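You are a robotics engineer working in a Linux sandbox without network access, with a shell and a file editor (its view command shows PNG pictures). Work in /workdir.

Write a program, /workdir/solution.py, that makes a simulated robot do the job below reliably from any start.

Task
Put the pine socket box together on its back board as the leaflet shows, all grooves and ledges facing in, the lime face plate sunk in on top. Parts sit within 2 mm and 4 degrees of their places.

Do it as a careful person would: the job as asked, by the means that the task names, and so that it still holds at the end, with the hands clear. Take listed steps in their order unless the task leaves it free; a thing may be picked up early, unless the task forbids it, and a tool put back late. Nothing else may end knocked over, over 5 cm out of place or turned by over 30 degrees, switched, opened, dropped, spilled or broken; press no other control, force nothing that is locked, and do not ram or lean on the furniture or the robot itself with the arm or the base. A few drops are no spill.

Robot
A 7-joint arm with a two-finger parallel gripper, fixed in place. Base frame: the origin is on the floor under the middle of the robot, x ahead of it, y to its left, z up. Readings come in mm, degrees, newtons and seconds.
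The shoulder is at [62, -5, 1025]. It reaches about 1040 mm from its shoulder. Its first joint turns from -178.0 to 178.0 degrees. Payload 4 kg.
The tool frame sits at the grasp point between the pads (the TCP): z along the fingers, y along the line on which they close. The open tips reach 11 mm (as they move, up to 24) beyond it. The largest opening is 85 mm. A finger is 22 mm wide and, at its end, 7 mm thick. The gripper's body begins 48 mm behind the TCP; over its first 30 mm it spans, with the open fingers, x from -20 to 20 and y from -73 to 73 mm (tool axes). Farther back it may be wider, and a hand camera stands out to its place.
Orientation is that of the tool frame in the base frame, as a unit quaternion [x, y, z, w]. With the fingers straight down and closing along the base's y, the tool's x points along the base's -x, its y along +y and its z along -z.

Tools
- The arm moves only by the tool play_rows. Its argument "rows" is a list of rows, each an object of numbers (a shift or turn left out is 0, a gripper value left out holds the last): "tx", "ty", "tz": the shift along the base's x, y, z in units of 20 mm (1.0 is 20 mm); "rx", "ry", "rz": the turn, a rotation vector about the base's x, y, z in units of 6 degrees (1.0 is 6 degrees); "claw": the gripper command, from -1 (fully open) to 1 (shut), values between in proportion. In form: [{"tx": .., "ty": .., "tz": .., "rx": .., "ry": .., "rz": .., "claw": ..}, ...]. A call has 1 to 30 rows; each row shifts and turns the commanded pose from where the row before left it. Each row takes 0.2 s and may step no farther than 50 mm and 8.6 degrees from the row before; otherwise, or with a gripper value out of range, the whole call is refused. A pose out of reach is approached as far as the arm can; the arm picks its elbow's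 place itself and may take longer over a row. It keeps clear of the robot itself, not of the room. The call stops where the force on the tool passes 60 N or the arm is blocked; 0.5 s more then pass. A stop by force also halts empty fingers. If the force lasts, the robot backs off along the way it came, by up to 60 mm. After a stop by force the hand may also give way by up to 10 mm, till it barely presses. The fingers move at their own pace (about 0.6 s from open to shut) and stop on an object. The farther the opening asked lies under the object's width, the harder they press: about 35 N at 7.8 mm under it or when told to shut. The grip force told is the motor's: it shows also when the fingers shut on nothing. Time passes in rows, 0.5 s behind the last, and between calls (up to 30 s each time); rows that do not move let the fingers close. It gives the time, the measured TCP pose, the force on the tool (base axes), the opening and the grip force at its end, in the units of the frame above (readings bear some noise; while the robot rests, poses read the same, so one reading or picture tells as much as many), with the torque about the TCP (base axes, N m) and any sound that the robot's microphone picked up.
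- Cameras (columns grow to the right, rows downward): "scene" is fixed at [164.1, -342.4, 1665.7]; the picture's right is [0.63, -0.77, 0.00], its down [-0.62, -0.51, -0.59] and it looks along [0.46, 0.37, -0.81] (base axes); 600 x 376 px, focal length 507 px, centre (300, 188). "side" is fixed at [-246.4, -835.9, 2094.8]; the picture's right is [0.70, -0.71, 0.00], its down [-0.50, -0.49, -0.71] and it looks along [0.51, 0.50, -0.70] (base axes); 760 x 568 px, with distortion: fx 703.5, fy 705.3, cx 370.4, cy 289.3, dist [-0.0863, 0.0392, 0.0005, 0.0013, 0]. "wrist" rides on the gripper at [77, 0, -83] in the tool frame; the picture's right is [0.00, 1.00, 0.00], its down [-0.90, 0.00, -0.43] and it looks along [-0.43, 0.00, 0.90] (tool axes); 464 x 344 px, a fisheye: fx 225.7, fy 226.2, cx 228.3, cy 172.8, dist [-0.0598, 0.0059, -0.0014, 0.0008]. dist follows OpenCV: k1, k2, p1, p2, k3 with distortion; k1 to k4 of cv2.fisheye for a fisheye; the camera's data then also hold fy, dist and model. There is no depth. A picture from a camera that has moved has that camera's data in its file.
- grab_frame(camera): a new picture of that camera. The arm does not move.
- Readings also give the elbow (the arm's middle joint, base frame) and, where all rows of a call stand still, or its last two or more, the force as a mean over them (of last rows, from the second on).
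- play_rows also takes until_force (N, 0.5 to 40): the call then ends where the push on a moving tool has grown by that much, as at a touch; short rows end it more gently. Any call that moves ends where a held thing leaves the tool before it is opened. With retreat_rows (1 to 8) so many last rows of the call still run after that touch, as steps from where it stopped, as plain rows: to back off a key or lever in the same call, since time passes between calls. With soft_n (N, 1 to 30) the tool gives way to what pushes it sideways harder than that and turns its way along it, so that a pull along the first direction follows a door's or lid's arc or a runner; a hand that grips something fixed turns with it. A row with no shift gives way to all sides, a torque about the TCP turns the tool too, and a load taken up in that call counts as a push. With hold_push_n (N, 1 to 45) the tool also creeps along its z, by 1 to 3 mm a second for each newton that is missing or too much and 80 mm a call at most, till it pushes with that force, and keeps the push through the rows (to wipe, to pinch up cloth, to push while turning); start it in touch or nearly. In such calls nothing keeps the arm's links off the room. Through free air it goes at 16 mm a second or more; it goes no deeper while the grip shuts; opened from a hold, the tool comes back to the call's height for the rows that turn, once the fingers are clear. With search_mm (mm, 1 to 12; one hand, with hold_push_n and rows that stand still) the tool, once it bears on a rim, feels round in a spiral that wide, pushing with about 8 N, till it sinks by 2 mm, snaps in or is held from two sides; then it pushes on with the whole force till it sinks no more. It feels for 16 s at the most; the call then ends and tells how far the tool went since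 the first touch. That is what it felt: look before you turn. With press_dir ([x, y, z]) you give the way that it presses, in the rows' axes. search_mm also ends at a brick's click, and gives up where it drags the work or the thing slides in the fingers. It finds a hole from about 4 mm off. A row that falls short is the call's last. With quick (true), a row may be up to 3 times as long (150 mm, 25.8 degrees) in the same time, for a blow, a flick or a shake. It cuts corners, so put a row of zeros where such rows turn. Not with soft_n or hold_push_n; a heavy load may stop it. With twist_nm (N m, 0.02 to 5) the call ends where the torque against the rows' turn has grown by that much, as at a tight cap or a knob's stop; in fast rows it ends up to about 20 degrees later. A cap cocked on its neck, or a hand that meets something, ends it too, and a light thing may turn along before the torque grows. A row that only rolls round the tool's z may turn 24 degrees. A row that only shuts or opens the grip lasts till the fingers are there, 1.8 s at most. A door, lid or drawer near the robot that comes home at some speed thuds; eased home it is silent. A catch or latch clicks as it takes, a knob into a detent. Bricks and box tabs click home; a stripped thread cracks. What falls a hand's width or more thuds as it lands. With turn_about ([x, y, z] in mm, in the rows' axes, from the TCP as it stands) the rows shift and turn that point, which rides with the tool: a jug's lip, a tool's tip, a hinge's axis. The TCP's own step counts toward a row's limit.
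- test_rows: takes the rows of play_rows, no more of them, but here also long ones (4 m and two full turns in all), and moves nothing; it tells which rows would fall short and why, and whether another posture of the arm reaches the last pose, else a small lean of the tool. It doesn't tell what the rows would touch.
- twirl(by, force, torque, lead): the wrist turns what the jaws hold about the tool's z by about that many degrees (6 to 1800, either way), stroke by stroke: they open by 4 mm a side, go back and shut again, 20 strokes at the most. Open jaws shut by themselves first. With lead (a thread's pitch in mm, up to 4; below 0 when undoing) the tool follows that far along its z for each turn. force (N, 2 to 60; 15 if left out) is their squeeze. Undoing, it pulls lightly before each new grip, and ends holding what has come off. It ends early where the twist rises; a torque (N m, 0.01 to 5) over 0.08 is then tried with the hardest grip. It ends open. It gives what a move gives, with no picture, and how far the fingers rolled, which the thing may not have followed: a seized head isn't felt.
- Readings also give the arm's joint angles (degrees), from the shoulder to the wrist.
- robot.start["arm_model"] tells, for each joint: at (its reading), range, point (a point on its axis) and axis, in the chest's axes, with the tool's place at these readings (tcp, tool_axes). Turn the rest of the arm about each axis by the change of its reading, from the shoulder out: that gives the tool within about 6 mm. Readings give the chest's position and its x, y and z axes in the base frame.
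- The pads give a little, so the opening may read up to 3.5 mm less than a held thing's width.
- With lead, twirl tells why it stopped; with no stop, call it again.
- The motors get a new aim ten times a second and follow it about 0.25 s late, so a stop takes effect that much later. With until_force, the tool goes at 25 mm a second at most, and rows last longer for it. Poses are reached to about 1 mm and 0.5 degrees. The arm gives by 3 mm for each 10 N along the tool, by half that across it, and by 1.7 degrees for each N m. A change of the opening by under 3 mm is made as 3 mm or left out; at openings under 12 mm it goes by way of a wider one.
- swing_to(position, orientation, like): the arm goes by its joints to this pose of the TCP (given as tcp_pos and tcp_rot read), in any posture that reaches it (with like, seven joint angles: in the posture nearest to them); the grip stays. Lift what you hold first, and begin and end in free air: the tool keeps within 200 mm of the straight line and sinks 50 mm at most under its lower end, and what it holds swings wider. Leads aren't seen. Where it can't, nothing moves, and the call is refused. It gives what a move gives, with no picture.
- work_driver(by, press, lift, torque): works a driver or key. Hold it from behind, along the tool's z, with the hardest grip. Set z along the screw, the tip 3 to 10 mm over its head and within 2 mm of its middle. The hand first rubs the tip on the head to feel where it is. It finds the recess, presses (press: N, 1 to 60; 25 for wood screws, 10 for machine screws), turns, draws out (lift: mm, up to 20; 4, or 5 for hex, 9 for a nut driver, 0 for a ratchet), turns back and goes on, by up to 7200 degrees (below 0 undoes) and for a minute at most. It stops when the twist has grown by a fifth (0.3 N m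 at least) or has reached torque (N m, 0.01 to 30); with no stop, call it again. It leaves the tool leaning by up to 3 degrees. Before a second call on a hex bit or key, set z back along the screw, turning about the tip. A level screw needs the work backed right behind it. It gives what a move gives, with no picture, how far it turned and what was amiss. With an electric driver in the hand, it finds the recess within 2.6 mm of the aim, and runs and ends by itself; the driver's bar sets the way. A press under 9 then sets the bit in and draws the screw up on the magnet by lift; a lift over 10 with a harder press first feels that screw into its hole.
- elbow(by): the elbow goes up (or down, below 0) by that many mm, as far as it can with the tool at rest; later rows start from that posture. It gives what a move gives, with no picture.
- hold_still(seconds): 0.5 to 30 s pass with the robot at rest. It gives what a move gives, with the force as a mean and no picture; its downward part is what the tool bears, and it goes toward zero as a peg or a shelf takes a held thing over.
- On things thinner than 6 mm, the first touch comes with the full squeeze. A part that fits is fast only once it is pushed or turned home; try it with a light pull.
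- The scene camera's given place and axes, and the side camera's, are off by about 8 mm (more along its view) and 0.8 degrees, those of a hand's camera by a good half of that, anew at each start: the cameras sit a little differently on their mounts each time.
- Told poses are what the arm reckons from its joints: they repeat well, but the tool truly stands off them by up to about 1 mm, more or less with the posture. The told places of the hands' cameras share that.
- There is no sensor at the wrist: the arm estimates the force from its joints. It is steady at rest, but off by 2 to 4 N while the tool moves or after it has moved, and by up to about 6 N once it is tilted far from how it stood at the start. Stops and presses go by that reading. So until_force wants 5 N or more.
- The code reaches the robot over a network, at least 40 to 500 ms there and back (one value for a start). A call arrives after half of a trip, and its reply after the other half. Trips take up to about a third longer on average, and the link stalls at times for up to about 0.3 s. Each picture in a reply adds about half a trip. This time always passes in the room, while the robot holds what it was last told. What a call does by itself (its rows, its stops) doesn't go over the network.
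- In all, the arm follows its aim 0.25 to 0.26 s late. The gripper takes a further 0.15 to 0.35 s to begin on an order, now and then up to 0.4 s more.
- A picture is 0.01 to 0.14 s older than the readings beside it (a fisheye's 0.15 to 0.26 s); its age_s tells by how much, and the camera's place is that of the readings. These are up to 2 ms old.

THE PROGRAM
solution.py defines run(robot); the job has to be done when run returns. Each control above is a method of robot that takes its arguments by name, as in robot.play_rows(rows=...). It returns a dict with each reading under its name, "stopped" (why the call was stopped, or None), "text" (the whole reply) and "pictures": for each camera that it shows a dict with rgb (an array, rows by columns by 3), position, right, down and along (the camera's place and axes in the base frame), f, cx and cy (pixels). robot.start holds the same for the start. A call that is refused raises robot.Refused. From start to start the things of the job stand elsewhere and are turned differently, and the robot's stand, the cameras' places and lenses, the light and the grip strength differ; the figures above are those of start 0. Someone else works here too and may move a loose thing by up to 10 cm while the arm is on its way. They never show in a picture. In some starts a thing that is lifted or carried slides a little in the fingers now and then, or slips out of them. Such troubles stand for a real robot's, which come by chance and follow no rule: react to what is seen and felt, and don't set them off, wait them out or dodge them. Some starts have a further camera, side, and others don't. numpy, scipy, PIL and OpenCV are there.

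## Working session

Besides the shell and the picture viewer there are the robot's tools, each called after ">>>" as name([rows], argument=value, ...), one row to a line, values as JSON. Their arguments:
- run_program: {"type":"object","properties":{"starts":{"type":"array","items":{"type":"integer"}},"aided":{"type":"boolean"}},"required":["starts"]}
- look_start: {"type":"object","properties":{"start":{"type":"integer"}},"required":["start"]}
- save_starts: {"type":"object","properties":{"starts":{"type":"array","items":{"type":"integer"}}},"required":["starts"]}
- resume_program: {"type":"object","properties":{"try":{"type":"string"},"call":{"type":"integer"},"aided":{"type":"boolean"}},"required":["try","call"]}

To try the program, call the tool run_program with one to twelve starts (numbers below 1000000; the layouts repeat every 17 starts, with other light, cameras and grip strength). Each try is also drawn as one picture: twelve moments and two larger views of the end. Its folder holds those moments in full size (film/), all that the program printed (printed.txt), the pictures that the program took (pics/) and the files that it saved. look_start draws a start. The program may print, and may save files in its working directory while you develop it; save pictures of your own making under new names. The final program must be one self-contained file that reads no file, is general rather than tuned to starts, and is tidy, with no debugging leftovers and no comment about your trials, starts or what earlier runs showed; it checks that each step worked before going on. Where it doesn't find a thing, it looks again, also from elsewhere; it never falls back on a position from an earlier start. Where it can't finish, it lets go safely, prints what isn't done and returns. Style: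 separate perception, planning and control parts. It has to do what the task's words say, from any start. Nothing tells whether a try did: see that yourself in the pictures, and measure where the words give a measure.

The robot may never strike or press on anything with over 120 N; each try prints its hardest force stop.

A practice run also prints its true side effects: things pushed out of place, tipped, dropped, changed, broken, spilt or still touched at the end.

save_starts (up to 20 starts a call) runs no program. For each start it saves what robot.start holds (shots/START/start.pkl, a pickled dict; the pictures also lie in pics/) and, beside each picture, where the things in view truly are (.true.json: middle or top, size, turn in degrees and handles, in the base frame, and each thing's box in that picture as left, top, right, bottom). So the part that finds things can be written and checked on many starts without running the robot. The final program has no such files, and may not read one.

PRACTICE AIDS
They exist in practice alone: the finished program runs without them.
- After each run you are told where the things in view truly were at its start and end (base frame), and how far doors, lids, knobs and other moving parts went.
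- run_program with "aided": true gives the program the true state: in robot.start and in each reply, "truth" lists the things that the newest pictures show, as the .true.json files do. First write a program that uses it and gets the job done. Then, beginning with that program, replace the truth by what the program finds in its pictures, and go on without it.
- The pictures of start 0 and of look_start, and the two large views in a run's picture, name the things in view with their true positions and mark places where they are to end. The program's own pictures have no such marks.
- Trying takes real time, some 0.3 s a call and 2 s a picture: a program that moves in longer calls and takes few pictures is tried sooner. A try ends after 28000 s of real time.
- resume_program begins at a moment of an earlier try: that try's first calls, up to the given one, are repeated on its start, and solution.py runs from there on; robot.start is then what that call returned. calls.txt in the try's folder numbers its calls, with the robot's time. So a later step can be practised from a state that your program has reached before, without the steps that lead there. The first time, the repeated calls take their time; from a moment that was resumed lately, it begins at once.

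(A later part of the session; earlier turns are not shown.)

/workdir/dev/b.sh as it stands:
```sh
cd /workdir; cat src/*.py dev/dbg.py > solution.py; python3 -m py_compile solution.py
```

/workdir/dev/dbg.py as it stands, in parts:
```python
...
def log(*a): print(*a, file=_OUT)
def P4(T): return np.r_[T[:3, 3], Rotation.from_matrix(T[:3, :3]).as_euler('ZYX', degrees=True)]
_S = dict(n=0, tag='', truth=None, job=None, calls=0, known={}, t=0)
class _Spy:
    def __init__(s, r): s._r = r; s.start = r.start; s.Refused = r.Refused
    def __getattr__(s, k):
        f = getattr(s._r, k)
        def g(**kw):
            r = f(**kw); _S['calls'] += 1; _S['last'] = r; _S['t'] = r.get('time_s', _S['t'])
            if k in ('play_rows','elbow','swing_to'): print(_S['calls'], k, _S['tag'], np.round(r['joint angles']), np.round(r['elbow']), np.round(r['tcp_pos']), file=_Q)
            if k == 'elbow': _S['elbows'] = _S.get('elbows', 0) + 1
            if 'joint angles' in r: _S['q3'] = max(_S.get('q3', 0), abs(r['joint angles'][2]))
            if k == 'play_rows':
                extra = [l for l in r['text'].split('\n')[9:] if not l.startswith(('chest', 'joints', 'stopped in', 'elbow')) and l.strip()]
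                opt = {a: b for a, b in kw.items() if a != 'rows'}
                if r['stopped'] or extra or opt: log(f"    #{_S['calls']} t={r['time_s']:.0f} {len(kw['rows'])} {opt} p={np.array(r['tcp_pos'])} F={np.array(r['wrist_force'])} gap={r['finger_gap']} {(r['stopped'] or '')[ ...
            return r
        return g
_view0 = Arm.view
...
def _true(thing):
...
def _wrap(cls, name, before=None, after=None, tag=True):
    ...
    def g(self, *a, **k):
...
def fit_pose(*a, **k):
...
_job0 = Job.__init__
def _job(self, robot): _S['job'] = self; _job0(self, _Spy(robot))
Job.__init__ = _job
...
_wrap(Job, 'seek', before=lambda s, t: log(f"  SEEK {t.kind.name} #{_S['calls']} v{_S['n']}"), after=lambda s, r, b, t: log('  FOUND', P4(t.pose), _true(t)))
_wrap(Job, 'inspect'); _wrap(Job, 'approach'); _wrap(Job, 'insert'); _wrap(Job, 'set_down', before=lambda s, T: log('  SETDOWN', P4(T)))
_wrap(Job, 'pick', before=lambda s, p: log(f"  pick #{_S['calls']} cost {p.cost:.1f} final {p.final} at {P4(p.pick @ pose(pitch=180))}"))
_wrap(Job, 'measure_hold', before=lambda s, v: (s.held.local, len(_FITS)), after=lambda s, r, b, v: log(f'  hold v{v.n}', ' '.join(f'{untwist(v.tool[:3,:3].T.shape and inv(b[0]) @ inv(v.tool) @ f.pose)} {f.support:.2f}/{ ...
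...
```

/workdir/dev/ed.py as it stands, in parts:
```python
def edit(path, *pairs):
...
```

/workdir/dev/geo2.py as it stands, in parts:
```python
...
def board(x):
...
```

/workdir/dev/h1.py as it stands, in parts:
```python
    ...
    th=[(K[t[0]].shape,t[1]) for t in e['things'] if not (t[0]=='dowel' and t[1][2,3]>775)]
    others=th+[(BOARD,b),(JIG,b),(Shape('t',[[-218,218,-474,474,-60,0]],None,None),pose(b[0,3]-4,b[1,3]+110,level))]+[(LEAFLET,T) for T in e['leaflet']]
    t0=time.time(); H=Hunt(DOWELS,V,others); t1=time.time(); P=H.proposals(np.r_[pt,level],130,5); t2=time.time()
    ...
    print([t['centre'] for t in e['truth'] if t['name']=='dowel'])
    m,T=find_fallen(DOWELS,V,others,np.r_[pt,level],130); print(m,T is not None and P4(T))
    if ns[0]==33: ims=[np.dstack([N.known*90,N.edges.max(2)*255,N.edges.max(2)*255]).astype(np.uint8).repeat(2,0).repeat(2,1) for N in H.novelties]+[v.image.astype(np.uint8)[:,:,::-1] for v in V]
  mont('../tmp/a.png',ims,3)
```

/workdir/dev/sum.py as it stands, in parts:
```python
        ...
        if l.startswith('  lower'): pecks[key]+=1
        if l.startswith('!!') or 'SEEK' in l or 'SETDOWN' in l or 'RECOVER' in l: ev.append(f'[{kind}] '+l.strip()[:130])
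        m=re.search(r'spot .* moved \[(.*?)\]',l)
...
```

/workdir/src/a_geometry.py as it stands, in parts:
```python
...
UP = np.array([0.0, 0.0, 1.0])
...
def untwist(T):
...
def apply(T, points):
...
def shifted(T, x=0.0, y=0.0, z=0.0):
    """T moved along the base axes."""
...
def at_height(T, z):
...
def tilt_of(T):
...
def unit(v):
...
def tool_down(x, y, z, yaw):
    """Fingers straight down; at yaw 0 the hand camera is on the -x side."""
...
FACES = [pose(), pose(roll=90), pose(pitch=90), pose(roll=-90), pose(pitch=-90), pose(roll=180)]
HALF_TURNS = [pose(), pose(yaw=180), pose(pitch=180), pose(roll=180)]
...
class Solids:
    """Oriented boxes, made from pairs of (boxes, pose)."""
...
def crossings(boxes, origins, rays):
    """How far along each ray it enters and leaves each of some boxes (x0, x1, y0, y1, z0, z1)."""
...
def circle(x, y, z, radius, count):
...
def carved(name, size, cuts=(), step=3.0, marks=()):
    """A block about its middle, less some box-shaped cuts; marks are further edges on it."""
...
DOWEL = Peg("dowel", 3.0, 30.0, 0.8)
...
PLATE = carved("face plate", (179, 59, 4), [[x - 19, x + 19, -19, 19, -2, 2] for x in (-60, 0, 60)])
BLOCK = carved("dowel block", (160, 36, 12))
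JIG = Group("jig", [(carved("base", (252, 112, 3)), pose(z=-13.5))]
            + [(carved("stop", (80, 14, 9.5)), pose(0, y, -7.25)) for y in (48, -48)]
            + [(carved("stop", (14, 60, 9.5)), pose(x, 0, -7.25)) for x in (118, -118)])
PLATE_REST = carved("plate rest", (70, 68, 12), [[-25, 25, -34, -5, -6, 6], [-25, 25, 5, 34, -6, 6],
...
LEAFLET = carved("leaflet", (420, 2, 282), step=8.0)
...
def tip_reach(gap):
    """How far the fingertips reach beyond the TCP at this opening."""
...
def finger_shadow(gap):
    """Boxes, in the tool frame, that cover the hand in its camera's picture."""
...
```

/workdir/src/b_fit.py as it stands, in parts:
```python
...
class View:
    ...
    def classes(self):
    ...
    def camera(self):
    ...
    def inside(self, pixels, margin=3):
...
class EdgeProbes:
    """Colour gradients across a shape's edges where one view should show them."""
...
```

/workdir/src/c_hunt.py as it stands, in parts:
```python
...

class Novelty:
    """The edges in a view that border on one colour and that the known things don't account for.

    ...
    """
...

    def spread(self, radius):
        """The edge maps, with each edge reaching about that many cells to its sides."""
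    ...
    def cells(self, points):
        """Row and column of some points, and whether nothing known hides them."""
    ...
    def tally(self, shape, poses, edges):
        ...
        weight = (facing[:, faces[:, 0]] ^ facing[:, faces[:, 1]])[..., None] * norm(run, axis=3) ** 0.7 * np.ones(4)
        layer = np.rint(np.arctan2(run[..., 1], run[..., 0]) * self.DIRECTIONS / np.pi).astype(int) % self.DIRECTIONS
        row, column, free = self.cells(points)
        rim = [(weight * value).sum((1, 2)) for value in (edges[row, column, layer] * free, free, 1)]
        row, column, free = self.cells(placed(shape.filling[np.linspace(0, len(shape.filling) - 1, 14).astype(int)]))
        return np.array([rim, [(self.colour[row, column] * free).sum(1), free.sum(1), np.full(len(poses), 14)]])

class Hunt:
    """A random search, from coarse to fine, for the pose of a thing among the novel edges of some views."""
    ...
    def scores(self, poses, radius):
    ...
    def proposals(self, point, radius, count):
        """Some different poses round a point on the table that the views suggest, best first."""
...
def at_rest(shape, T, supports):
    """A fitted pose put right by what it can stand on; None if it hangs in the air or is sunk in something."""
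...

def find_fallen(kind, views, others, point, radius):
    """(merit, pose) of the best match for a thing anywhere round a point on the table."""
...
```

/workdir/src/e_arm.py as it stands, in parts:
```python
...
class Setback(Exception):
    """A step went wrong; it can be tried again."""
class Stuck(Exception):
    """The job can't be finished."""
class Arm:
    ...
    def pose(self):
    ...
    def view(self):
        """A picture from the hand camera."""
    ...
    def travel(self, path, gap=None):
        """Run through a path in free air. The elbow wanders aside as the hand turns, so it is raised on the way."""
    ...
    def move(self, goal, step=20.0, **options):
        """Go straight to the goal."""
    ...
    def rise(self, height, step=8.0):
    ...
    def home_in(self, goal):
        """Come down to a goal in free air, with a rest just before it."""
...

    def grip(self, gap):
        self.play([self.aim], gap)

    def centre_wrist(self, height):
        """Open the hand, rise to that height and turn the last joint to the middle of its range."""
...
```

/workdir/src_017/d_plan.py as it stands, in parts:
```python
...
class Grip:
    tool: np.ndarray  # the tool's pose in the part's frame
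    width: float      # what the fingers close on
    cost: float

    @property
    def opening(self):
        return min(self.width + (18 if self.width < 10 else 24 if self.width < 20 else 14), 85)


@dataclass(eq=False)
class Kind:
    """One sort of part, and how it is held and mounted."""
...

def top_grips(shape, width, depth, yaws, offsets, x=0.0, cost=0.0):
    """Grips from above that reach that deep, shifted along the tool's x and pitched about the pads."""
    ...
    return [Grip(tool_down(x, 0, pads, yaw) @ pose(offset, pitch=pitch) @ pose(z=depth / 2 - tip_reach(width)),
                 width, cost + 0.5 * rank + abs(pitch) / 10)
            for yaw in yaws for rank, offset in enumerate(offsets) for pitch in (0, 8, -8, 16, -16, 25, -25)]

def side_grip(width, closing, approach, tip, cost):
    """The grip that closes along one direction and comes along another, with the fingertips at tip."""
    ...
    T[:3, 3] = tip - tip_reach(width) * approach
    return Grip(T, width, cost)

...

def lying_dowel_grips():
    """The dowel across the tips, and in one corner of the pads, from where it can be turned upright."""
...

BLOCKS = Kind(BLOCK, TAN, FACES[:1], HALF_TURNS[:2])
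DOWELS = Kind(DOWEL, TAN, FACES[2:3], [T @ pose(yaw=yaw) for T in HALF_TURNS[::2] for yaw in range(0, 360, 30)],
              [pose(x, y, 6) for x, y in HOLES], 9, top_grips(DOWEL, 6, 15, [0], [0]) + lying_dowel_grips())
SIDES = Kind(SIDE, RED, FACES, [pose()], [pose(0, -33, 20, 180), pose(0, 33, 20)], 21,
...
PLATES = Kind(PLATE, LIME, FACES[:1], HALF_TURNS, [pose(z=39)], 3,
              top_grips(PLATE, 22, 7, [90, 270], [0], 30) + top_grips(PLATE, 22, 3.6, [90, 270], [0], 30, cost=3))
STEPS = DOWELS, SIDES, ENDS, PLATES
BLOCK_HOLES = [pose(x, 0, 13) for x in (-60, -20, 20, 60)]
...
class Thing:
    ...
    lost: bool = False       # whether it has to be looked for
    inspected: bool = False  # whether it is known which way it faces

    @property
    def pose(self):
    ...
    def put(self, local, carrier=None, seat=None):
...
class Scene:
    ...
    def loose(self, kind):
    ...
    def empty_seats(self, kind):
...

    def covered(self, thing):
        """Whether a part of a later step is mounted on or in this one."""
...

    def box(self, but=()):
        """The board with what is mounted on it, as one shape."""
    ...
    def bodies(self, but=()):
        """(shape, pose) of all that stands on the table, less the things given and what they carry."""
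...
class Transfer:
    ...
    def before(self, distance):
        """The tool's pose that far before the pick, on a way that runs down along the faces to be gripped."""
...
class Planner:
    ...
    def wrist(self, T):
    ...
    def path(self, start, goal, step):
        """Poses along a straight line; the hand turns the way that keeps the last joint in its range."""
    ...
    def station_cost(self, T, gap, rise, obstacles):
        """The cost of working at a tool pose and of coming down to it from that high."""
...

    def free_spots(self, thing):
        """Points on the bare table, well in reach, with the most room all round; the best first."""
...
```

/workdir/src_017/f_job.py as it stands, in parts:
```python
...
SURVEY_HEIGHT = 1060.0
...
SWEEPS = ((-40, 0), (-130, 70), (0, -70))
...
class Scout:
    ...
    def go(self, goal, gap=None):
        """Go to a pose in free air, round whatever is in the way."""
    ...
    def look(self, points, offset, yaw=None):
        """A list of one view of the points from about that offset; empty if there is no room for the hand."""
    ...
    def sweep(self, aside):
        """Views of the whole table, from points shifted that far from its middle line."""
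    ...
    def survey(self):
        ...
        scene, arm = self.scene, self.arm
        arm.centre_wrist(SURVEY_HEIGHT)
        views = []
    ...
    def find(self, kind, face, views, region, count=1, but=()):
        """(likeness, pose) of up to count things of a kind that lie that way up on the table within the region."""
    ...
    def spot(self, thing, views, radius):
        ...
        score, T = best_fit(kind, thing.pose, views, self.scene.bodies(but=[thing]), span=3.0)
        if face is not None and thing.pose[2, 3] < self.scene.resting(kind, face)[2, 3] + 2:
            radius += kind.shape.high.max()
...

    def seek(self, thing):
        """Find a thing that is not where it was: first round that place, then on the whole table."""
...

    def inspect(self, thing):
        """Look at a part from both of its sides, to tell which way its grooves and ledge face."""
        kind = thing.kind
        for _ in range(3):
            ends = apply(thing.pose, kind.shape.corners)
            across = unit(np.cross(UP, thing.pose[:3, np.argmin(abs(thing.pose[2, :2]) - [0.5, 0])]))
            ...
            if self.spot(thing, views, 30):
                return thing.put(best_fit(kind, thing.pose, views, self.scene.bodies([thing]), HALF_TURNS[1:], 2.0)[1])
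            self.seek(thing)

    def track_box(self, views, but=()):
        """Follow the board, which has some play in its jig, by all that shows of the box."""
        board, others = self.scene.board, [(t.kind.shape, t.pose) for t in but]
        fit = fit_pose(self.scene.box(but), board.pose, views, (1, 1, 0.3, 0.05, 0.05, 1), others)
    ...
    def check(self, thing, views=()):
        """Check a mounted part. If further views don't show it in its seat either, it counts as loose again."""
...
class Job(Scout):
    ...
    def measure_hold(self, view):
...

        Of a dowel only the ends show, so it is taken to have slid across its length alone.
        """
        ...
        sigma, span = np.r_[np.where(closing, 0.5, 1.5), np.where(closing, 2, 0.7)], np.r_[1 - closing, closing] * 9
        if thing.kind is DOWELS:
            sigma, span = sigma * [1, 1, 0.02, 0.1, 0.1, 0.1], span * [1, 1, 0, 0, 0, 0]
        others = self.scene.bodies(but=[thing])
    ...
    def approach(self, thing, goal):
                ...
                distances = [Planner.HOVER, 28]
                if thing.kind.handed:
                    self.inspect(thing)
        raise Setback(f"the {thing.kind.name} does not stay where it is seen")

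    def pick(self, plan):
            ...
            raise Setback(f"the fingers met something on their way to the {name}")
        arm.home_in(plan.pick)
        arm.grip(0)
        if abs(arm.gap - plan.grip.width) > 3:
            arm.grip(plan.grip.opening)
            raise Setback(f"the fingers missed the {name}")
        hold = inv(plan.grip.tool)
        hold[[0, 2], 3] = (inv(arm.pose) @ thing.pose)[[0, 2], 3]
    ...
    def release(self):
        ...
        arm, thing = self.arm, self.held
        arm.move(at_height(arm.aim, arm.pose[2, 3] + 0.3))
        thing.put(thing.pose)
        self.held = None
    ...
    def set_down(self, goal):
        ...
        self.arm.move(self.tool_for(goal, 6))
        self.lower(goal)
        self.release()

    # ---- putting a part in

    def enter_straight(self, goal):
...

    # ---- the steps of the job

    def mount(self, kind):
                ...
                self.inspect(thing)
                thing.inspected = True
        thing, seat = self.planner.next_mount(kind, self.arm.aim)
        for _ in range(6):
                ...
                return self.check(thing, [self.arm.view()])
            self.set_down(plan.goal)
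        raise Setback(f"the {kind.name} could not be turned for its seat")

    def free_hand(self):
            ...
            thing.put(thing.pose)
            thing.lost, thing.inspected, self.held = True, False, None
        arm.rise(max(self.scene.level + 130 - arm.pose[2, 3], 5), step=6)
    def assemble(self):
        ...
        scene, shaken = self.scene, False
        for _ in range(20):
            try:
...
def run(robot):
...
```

View /workdir/tmp/a.png

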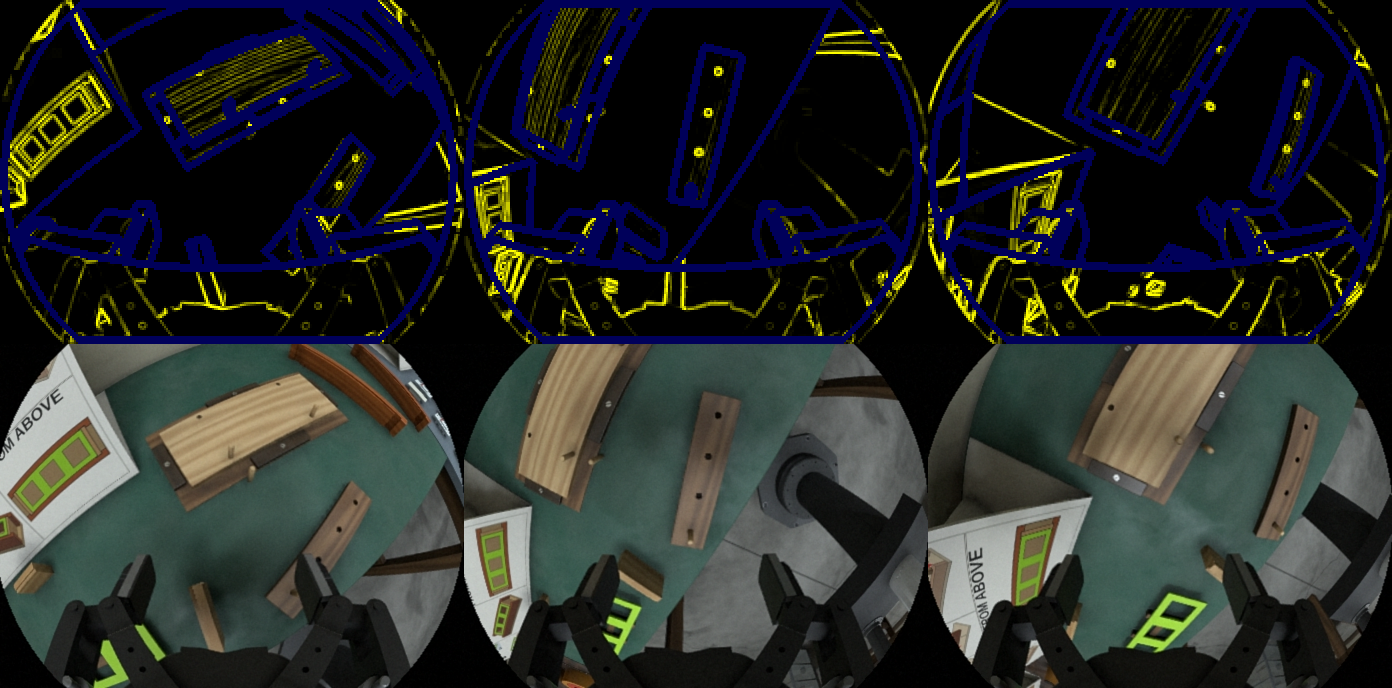

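```bash
cd /workdir/dev; python3 - <<'E'
from ed import edit
edit('src/a_geometry.py',
('''BLOCK = carved("dowel block", (160, 36, 12))''','''BLOCK = carved("dowel block", (160, 36, 12), marks=[circle(x, 0, 6, 3.3, 10) for x in (-60, -20, 20, 60)])'''),
('''            + [(carved("stop", (80, 14, 9.5)), pose(0, y, -7.25)) for y in (48, -48)]
            + [(carved("stop", (14, 60, 9.5)), pose(x, 0, -7.25)) for x in (118, -118)])''',
'''            + [(carved("stop", size, marks=[circle(0, 0, 4.75, 3, 10)]), pose(s * x, s * y, -7.25))
               for size, x, y in (((80, 14, 9.5), 0, 48), ((14, 60, 9.5), 118, 0)) for s in (1, -1)])'''))
edit('src/c_hunt.py',
(('class Novelty:','    def spread'),'''def edge_layers(image, faint, clear):
    """How clearly each pixel lies on an edge, in one layer for each of eight directions."""
    slope = (cv2.Sobel(image, -1, 1, 0) + 1j * cv2.Sobel(image, -1, 0, 1)) / 8
    doubled = np.square(slope).sum(2, keepdims=True)
    aligned = (-doubled * np.exp(-0.25j * np.pi * np.arange(8))).real / (abs(doubled) + 1e-6)
    return ramp(aligned, 0.3, 0.85) * ramp(np.sqrt(abs(doubled)), faint, clear)


class Novelty:
    """The edges in a view that border on one colour and that the known things don't account for.

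    Its maps have half the picture's resolution.
    """

    def __init__(self, view, colour, others):
        self.view, self.eye = view, view.camera[:3, 3]
        rows, columns = np.array(view.image.shape[:2]) // 2
        pixels = 2 * np.indices((columns, rows)).T.reshape(-1, 2) + 0.5
        rays, depths = view.rays(pixels), []
        for boxes, T in [(shape.boxes, T) for shape, T in others] + [(finger_shadow(view.gap), view.tool)]:
            enter, leave = crossings(boxes, apply(inv(T), self.eye)[None], rays @ T[:3, :3])
            depths.append(np.where((enter > 0) & (leave > enter), enter, 900).min(1))
        self.depth = (np.min(depths, 0) * view.inside(pixels)).reshape(rows, columns)
        busy = np.array([shape is LEAFLET for shape, _ in others] + [True])[np.argmin(depths, 0)]
        plain = ndimage.binary_erosion(~busy.reshape(rows, columns) & (self.depth % 900 > 0), iterations=2)

        known = edge_layers(np.dstack(np.gradient(self.depth)), 0.1, 0.3)
        for shape, T in others:
            probes = EdgeProbes(view, shape, T, others, 0) if shape.name != "table" else None
            if probes is not None:
                column, row = (probes.pixels / 2 + 0.25).astype(int).T
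                marks = np.zeros(known.shape, bool)
                marks[row, column, self.layer(probes.normals[:, ::-1] * [1, -1])] = True
                known = np.maximum(known, ndimage.maximum_filter(marks, 3, mode="wrap"))
        self.open = (1 - known) * plain[..., None]
        self.colour = cv2.resize(view.classes[..., colour], (columns, rows), interpolation=cv2.INTER_AREA)
        edges = edge_layers(cv2.GaussianBlur(view.image, (0, 0), 0.7), 6, 22)[:2 * rows, :2 * columns]
        self.edges = (edges.reshape(rows, 2, columns, 2, -1).mean((1, 3)) * self.open
                      * ndimage.maximum_filter(self.colour, 5)[..., None]).astype(np.float32)

    @staticmethod
    def layer(run):
        return np.rint(np.arctan2(run[..., 1], run[..., 0]) * 8 / np.pi).astype(int) % 8

'''),
('''        layer = np.rint(np.arctan2(run[..., 1], run[..., 0]) * self.DIRECTIONS / np.pi).astype(int) % self.DIRECTIONS
        row, column, free = self.cells(points)
        rim = [(weight * value).sum((1, 2)) for value in (edges[row, column, layer] * free, free, 1)]
''','''        row, column, free = self.cells(points)
        shown, telling = (layers[row, column, self.layer(run)] * free for layers in (edges, self.open))
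        rim = [(weight * value).sum((1, 2)) for value in (shown, np.maximum(shown, telling), 1)]
'''),
(('def find_fallen',None),'''def find_fallen(kind, views, others, point, radius, sockets):
    """(merit, pose) of the best match for a thing anywhere round a point on the table.

    sockets are the poses in which it could have sunk into other things.
    """
    hunt, supports = Hunt(kind, views, others), Solids([(shape.boxes, T) for shape, T in others])
    matches = []
    for T in hunt.proposals(point, radius, 5):
        fits = [fit_pose(kind.shape, T @ turn, views, (3, 3, 3, 6, 6, 6), others, span=(3, 3, 3, 0, 0, 0))
                for turn in (HALF_TURNS if kind.handed else HALF_TURNS[:1])]
        fit = max(fits, key=lambda option: option.support)
        matches.append((fit, at_rest(kind.shape, fit.pose, supports), 0.0))
    for T in sockets:
        fit = fit_pose(kind.shape, shifted(T, z=kind.entry / 2), views, (1, 1, 2, 3, 3, 1), others,
                       span=(0, 0, kind.entry / 2 + 1, 0, 0, 0))
        matches.append((fit, fit.pose, 0.05))
    return max((((likeness(kind, fit, views, others) + lead) * min(1, hunt.scores(T[None], 1)[0] / 0.3), T)
                for fit, T, lead in matches if T is not None), key=lambda match: match[0], default=(0.0, None))
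'''))
edit('src/d_plan.py',
(('''    cost: float

    @property
    def opening''','@dataclass(eq=False)\nclass Kind'),'''    cost: float
    opening: float = 0.0
    low: bool = False  # whether the fingertips must reach right down to what the part lies on

    def __post_init__(self):
        self.opening = self.opening or self.width + (18 if self.width < 10 else 24 if self.width < 20 else 14)


'''),
('''    tool: np.ndarray  # the tool's pose in the part's frame
    width: float      # what''','''    tool: np.ndarray   # the tool's pose in the part's frame
    width: float       # what'''),
('def top_grips(shape, width, depth, yaws, offsets, x=0.0, cost=0.0):','def top_grips(shape, width, depth, yaws, offsets, x=0.0, cost=0.0, **more):'),
('width, cost + 0.5 * rank + abs(pitch) / 10)','width, cost + 0.5 * rank + abs(pitch) / 10, **more)'),
('def side_grip(width, closing, approach, tip, cost):','def side_grip(width, closing, approach, tip, cost, **more):'),
('    return Grip(T, width, cost)','    return Grip(T, width, cost, **more)'),
(('def lying_dowel_grips','BLOCKS = Kind'),'''def dowel_grips():
    """From above; in a corner of the pads, to turn it upright; and, to get it out of a tight spot, across the tips."""
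    down, across, along = np.eye(3)
    grips = [side_grip(6, sign * across, unit(down - along), np.array([-5.2, 0, 3]), 5, low=True) for sign in (1, -1)]
    for opening, cost in ((24, 0), (13, 2)):
        grips += top_grips(DOWEL, 6, 15, [0], [0], cost=cost, opening=opening)
        grips += [side_grip(6, across, down, np.array([2.6, 0, z]), 3 + cost + abs(z) / 8, opening=opening, low=True)
                  for z in (0, 12, -12)]
    return grips + [side_grip(30, along, down, np.array([2.6, y, 0]), 6, opening=38, low=True) for y in (0, 9, -9)]


'''),
('top_grips(DOWEL, 6, 15, [0], [0]) + lying_dowel_grips())','dowel_grips())'),
('''top_grips(PLATE, 22, 7, [90, 270], [0], 30) + top_grips(PLATE, 22, 3.6, [90, 270], [0], 30, cost=3))''',
 '''top_grips(PLATE, 22, 7, [90, 270], [0], 30)
              + top_grips(PLATE, 22, 3.6, [90, 270], [0], 30, cost=3, low=True))'''),
(('    def covered(self','    def box('),'''    def sockets(self, thing):
        """The empty places that a loose thing of this kind could have dropped into."""
        places = [self.board.pose @ thing.kind.seats[seat] for seat in self.empty_seats(thing.kind)]
        if thing.kind is DOWELS:
            places += [t.pose @ hole for t in self.loose(BLOCKS) for hole in BLOCK_HOLES
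                       if not any(other.local is hole for other in self.things)]
        return places

    def seat_entered(self, thing):
        """The empty seat that a loose thing has entered, or None."""
        kind = thing.kind
        for seat, same in itertools.product(self.empty_seats(kind), kind.same):
            off = untwist(inv(self.board.pose @ kind.seats[seat]) @ thing.pose @ same)
            if norm(off[:2]) < 2.5 and off[2] < max(kind.entry - 3, 1.5) and norm(off[3:5 + (kind is not DOWELS)]) < 8:
                return seat
        return None

'''),
('    inspected: bool = False  # whether it is known which way it faces\n','    inspected: bool = False  # whether it is known which way it faces\n    presses: int = 0         # how often it has been pressed home\n'))
edit('src/e_arm.py',
(('    def centre_wrist',None),'''    def get_ready(self, height):
        """Open the hand and rise to that height; bring the elbow up and the last joint to the middle of its range."""
        self.move(at_height(self.aim, height), gap=85)
        start, turn = self.aim, -self.reading["joint angles"][6]
        count = int(abs(turn) / 8) + 1
        self.travel([start @ pose(yaw=-turn * (k + 1) / count) for k in range(count)])
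        bearing = np.degrees(np.arctan2(*self.planner.wrist(self.aim)[1::-1]))
        for radius in (380, 340, 440):
            if self.reading["joint angles"][1] < 0:
                self.swing(pose(*self.planner.base, 0, bearing) @ tool_down(radius, 0, height + 40, 180), bearing)

    def swing(self, goal, bearing):
        """Go by the joints to a pose in free air, ending with the upper arm the right way over."""
        self.travel(self.planner.path(self.aim, goal, 30))
        with suppress(self.robot.Refused):
            self.reading = self.robot.swing_to(position=self.reading["tcp_pos"], orientation=self.reading["tcp_rot"],
                                               like=[float(bearing), 10, 0, 90, 0, 80, 0])
            self.aim, self.rests = self.pose, 0
'''))
edit('src/f_job.py',
('arm.centre_wrist(SURVEY_HEIGHT)','arm.get_ready(SURVEY_HEIGHT)'),
("        if face is not None and thing.pose[2, 3] <","        if face is not None and kind is not DOWELS and thing.pose[2, 3] <"),
(('    def seek(self','    def inspect('),'''    def leads(self, thing):
        """Points on the table where a lost thing may be: where it was, then where sweeps of the table suggest it."""
        kind = thing.kind
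        yield thing.pose[:2, 3]
        for aside in SWEEPS[:2]:
            views = self.sweep(aside)
            matches = [match for face in FACES[:3] for match in self.find(kind, face, views, self.scene.region, 2)]
            for _, T in sorted(matches, key=lambda match: -match[0])[:2]:
                yield T[:2, 3]

    def seek(self, thing):
        """Find a thing that is not where it was, however it lies, by views from all round."""
        kind, scene = thing.kind, self.scene
        thing.lost, thing.inspected = True, False
        self.arm.grip(85)
        for point in self.leads(thing):
            views = []
            for first, needed in ((45, 0.7), (0, 0.55)):
                middle = np.r_[point, scene.level]
                for bearing in range(first, 360, 90):
                    views += self.look(middle + 15 * UP, apply(pose(yaw=bearing), (90, 0, 125 + kind.shape.size[0] / 3)))
                merit, T = find_fallen(kind, views, scene.bodies([thing]) + [scene.table], middle, 140,
                                       scene.sockets(thing))
                if merit > needed and (needed < 0.7 or norm(T[:2, 3] - point) < 50):
                    thing.lost = False
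                    return thing.put(T)
                point = T[:2, 3] if merit > 0.35 else point
        raise Stuck(f"the {kind.name} was not found again")

'''),
('''        if thing.kind is DOWELS:
            sigma, span''','''        if thing.kind is DOWELS and not self.grip.low:
            sigma, span'''),
('''        Of a dowel only the ends show,''','''        Of a dowel held from above only the ends show,'''),
('''        arm.home_in(plan.pick)
        arm.grip(0)
''','''        if plan.grip.low:
            arm.home_in(plan.before(2.5))
            arm.move(plan.before(-3), step=0.7, until_force=5)
            arm.ease()
        else:
            arm.home_in(plan.pick)
        arm.grip(0)
'''),
('''            arm.grip(plan.grip.opening)
            raise Setback(f"the fingers missed''','''            arm.grip(plan.grip.opening)
            thing.lost = True
            raise Setback(f"the fingers missed'''),
('''        arm.move(at_height(arm.aim, arm.pose[2, 3] + 0.3))
''','''        arm.ease()
'''),
('''    # ---- the steps of the job
''','''    def press_home(self, thing, seat):
        """Push a part that has entered a seat all the way in, with the shut fingers."""
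        arm, kind = self.arm, thing.kind
        height = (thing.pose - self.scene.board.pose @ kind.seats[seat])[2, 3]
        plan = self.planner.pressing(thing) if height > 0.8 else None
        if plan is not None:
            self.go(shifted(plan, z=40), gap=0)
            arm.move(shifted(plan, z=4), step=4, until_force=8)
            arm.move(shifted(plan, z=-height - 8), step=1.5, until_force=18)
            arm.rise(45)
            arm.grip(85)
        thing.presses += 1
        thing.put(kind.seats[seat], self.scene.board, seat)
        self.check(thing)

    # ---- the steps of the job
'''),
('''                self.seek(thing)
            if kind.handed and not thing.inspected:
                self.inspect(thing)
                thing.inspected = True
''','''                self.seek(thing)
                if scene.seat_entered(thing) is not None and thing.presses < 2:
                    return self.press_home(thing, scene.seat_entered(thing))
            self.inspect(thing)
'''),
('''                if thing.kind.handed:
                    self.inspect(thing)
''','''                thing.inspected = False
                self.inspect(thing)
'''),
('''            self.set_down(plan.goal)
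''','''            self.set_down(plan.goal)
            self.inspect(thing)
'''),
('''        self.lower(goal)
        self.release()

''','''        self.lower(goal)
        self.held.inspected = False
        self.release()

'''),
('''        for _ in range(3):
            ends = apply''','''        for _ in range(3 * (kind.handed and not thing.inspected)):
            ends = apply'''),
('''                return thing.put(best_fit(''','''                thing.inspected = True
                return thing.put(best_fit('''),
("            thing.lost, thing.inspected, self.held = True, False, None","            thing.lost, self.held = True, None"),
('for _ in range(20):','for _ in range(30):'))
edit('src/e_arm.py',('''    def grip(self, gap):''','''    def ease(self):
        """Stop bearing down on what the tool has met."""
        self.move(at_height(self.aim, self.pose[2, 3] + 0.3))

    def grip(self, gap):'''))
edit('src/d_plan.py',('''    def free_spots(self''','''    def pressing(self, thing):
        """The tool's pose with the shut fingertips on top of a thing, or None."""
        shape, obstacles = thing.kind.shape, self.scene.obstacles(but=[thing])
        x, y, z = apply(thing.pose, (30 * (shape is PLATE), 0, np.copysign(shape.high[2], thing.pose[2, 2])))
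        options = [tool_down(x, y, z, yaw) @ pose(pitch=pitch) @ pose(z=-tip_reach(0) - 11 * np.sin(abs(np.radians(pitch))))
                   for pitch in (0, 15, -15) for yaw in range(0, 360, 30)]
        cost, T = min(((self.station_cost(T, 0, 40, obstacles) + tilt_of(T), T) for T in options), key=lambda option: option[0])
        return T if np.isfinite(cost) else None

    def free_spots(self'''))
edit('dev/dbg.py',
('''        def g(**kw):
            r = f(**kw); ''','''        def g(**kw):
            job = _S['job']
            if k == 'play_rows' and job.held is not None and CHAOS.get(job.held.kind.name) and _S['last']['finger_gap'] > 3 and 'until_force' not in kw and 'claw' not in kw['rows'][0] \\
                    and _S.setdefault('drops', {}).get(job.held.kind.name, 0) < CHAOS[job.held.kind.name][1] and not _S.get('spare', {}).get(id(job.held)) \\
                    and sum(r_['tz'] for r_ in kw['rows']) < 0.3 + 3 * (len(kw['rows']) > 5) and _RNG.random() < CHAOS[job.held.kind.name][0] * (len(kw['rows']) + 2) / 10:
                n = _RNG.integers(len(kw['rows']) + 1); gap = _S['last']['finger_gap']; _S['drops'][job.held.kind.name] = _S['drops'].get(job.held.kind.name, 0) + 1
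                _S.setdefault('spare', {})[id(job.held)] = SPARE
                if n: f(rows=kw['rows'][:n])
                f(rows=[dict(claw=1 - (gap + 6) / 42.5)]); r = f(rows=[dict(claw=1.0)]); r['stopped'] = 'the held thing left the tool'; _S['calls'] += 2 + (n > 0); _S['last'] = r
                log(f"!! CHAOS {job.held.kind.name} in {_S['tag']} gap {r['finger_gap']}"); return r
            r = f(**kw); '''),
("class _Spy:","CHAOS, SPARE = {}, True\nclass _Spy:"),
("def _job(self, robot): _S['job'] = self; ","def _job(self, robot): global _RNG; _RNG = np.random.default_rng(int(abs(sum(robot.start['joint angles'])) * 10)); _S['job'] = self; "),
("_wrap(Job, 'inspect');","""_ff0 = find_fallen
def find_fallen(kind, views, others, point, radius, sockets):
    r = _ff0(kind, views, others, point, radius, sockets)
    with open('hunts.pkl', 'ab') as f: _pk.dump(dict(kind=kind.name, ns=[v.n for v in views], others=[(s.name, s.boxes, T) for s, T in others], point=point, sockets=sockets, result=r), f)
    log(f'    hunt {kind.name} v{views[0].n}x{len(views)} {r[0]:.2f}', r[1] is not None and P4(r[1]), r[1] is not None and _true(Thing(kind, r[1]))); return r
_wrap(Job, 'press_home', before=lambda s, t, seat: log('  PRESS', P4(inv(s.scene.board.pose @ t.kind.seats[seat]) @ t.pose)))
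_wrap(Job, 'inspect');"""),
("cost {p.cost:.1f} final","cost {p.cost:.1f} w{p.grip.width:.0f}/{p.grip.opening:.0f} low {p.grip.low} final"))
edit('dev/sum.py',("'SEEK' in l or","'hunt' in l or 'PRESS' in l or"),(" or 'RECOVER' in l",""),("l.strip()[:130]","l.strip()[:150]"))
E
sed -i "s/N.known\*90/(1-N.open.mean(2))*200/; s/np.r_\[pt,level\],130); print(m/np.r_[pt,level],130,[b@s for s in DOWELS.seats]); print(m/; s/Shape('t',/Shape('table',/" h1.py; python3 h1.py
```

```text
2.4066200256347656 3.102651596069336
[660.49  78.15 767.51  69.91   2.57  10.34] [0.3] [0.53]
[659.57  77.07 756.11 158.48   3.24   2.33] [0.3] [0.53]
[661.76  78.25 764.32 163.92  -2.14   2.6 ] [0.24] [0.49]
[[542.0, 108.0, 759.0], [659.0, 78.0, 755.0], [688.0, -36.0, 761.0], [687.0, 84.0, 761.0]]
0.7485265547947105 [659.73  78.42 754.5  165.47  -0.     0.  ]
1.688058853149414 3.5275533199310303
[751.69  84.14 760.94  43.97   3.33   2.88] [0.29] [0.44]
[753.59  84.25 770.13  50.37  -0.94  -1.67] [0.21] [0.37]
[[542.0, 108.0, 759.0], [753.0, 85.0, 761.0], [688.0, -36.0, 761.0], [687.0, 84.0, 761.0]]
0.8213776928612654 [753.48  84.52 761.4   89.88  -0.78  -2.94]
```

View /workdir/tmp/a.png

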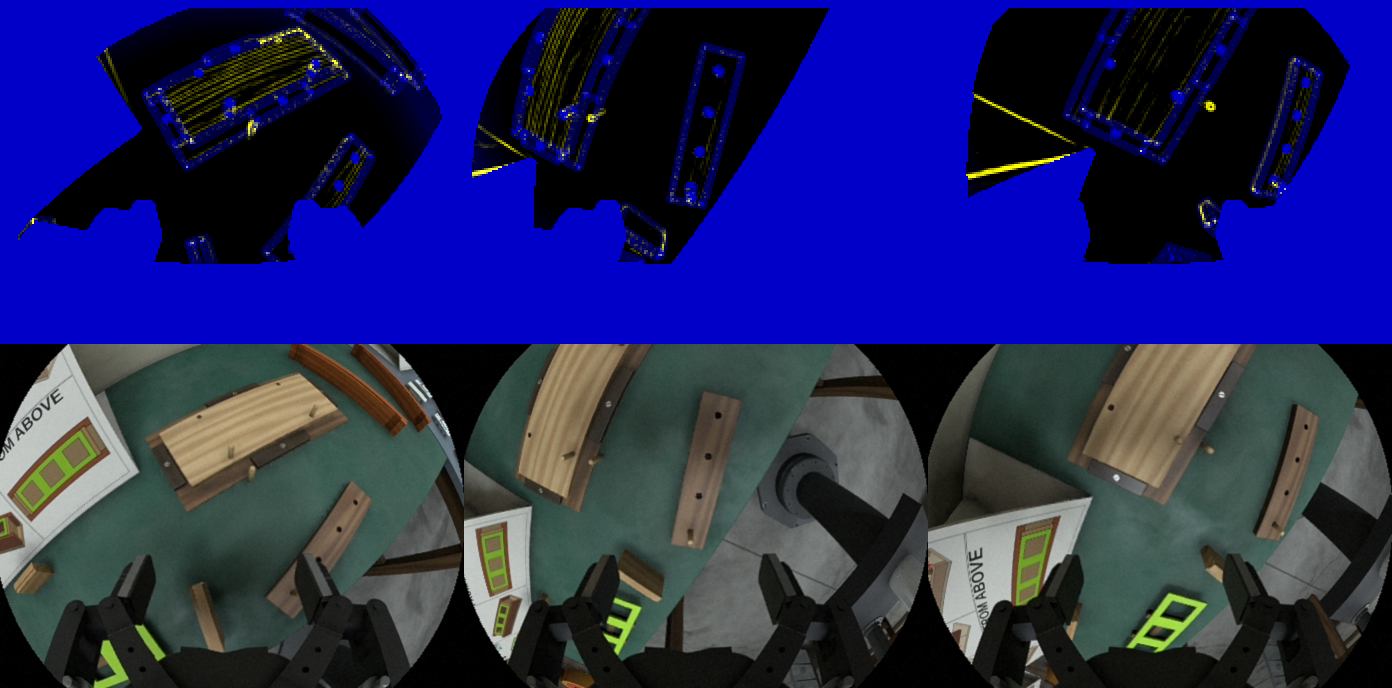

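```bash
cd /workdir; rm -rf runs/009* runs/010* runs/018* 2>/dev/null; ls runs | tr '\n' ' '; cat dev/m2.py | head -5; sh dev/b.sh; cat >> solution.py <<'E'
CHAOS = {'dowel': (0.45, 4)}
STEPS = (DOWELS,)
E
```

```text
002_start1 003_start0 004_start0 005_start0 006_start0 007_start0 007_start9 008_start0 011_start21 011_start24 012_start0 013_start34 013_start35 013_start36 013_start37 013_start38 013_start39 013_start40 013_start41 014_start35 015_start42 015_start43 015_start44 015_start45 015_start46 015_start47 015_start48 015_start49 016_start48 017_start44 017_start46 017_start48 017_start50 017_start51 017_start52 017_start53 017_start54 from lib import *
RUNS=[f'009_start{s}' for s in range(17,26)]+[f'010_start{s}' for s in range(26,34)]
if __name__=='__main__':
    ims=[]
    for r in RUNS:
```

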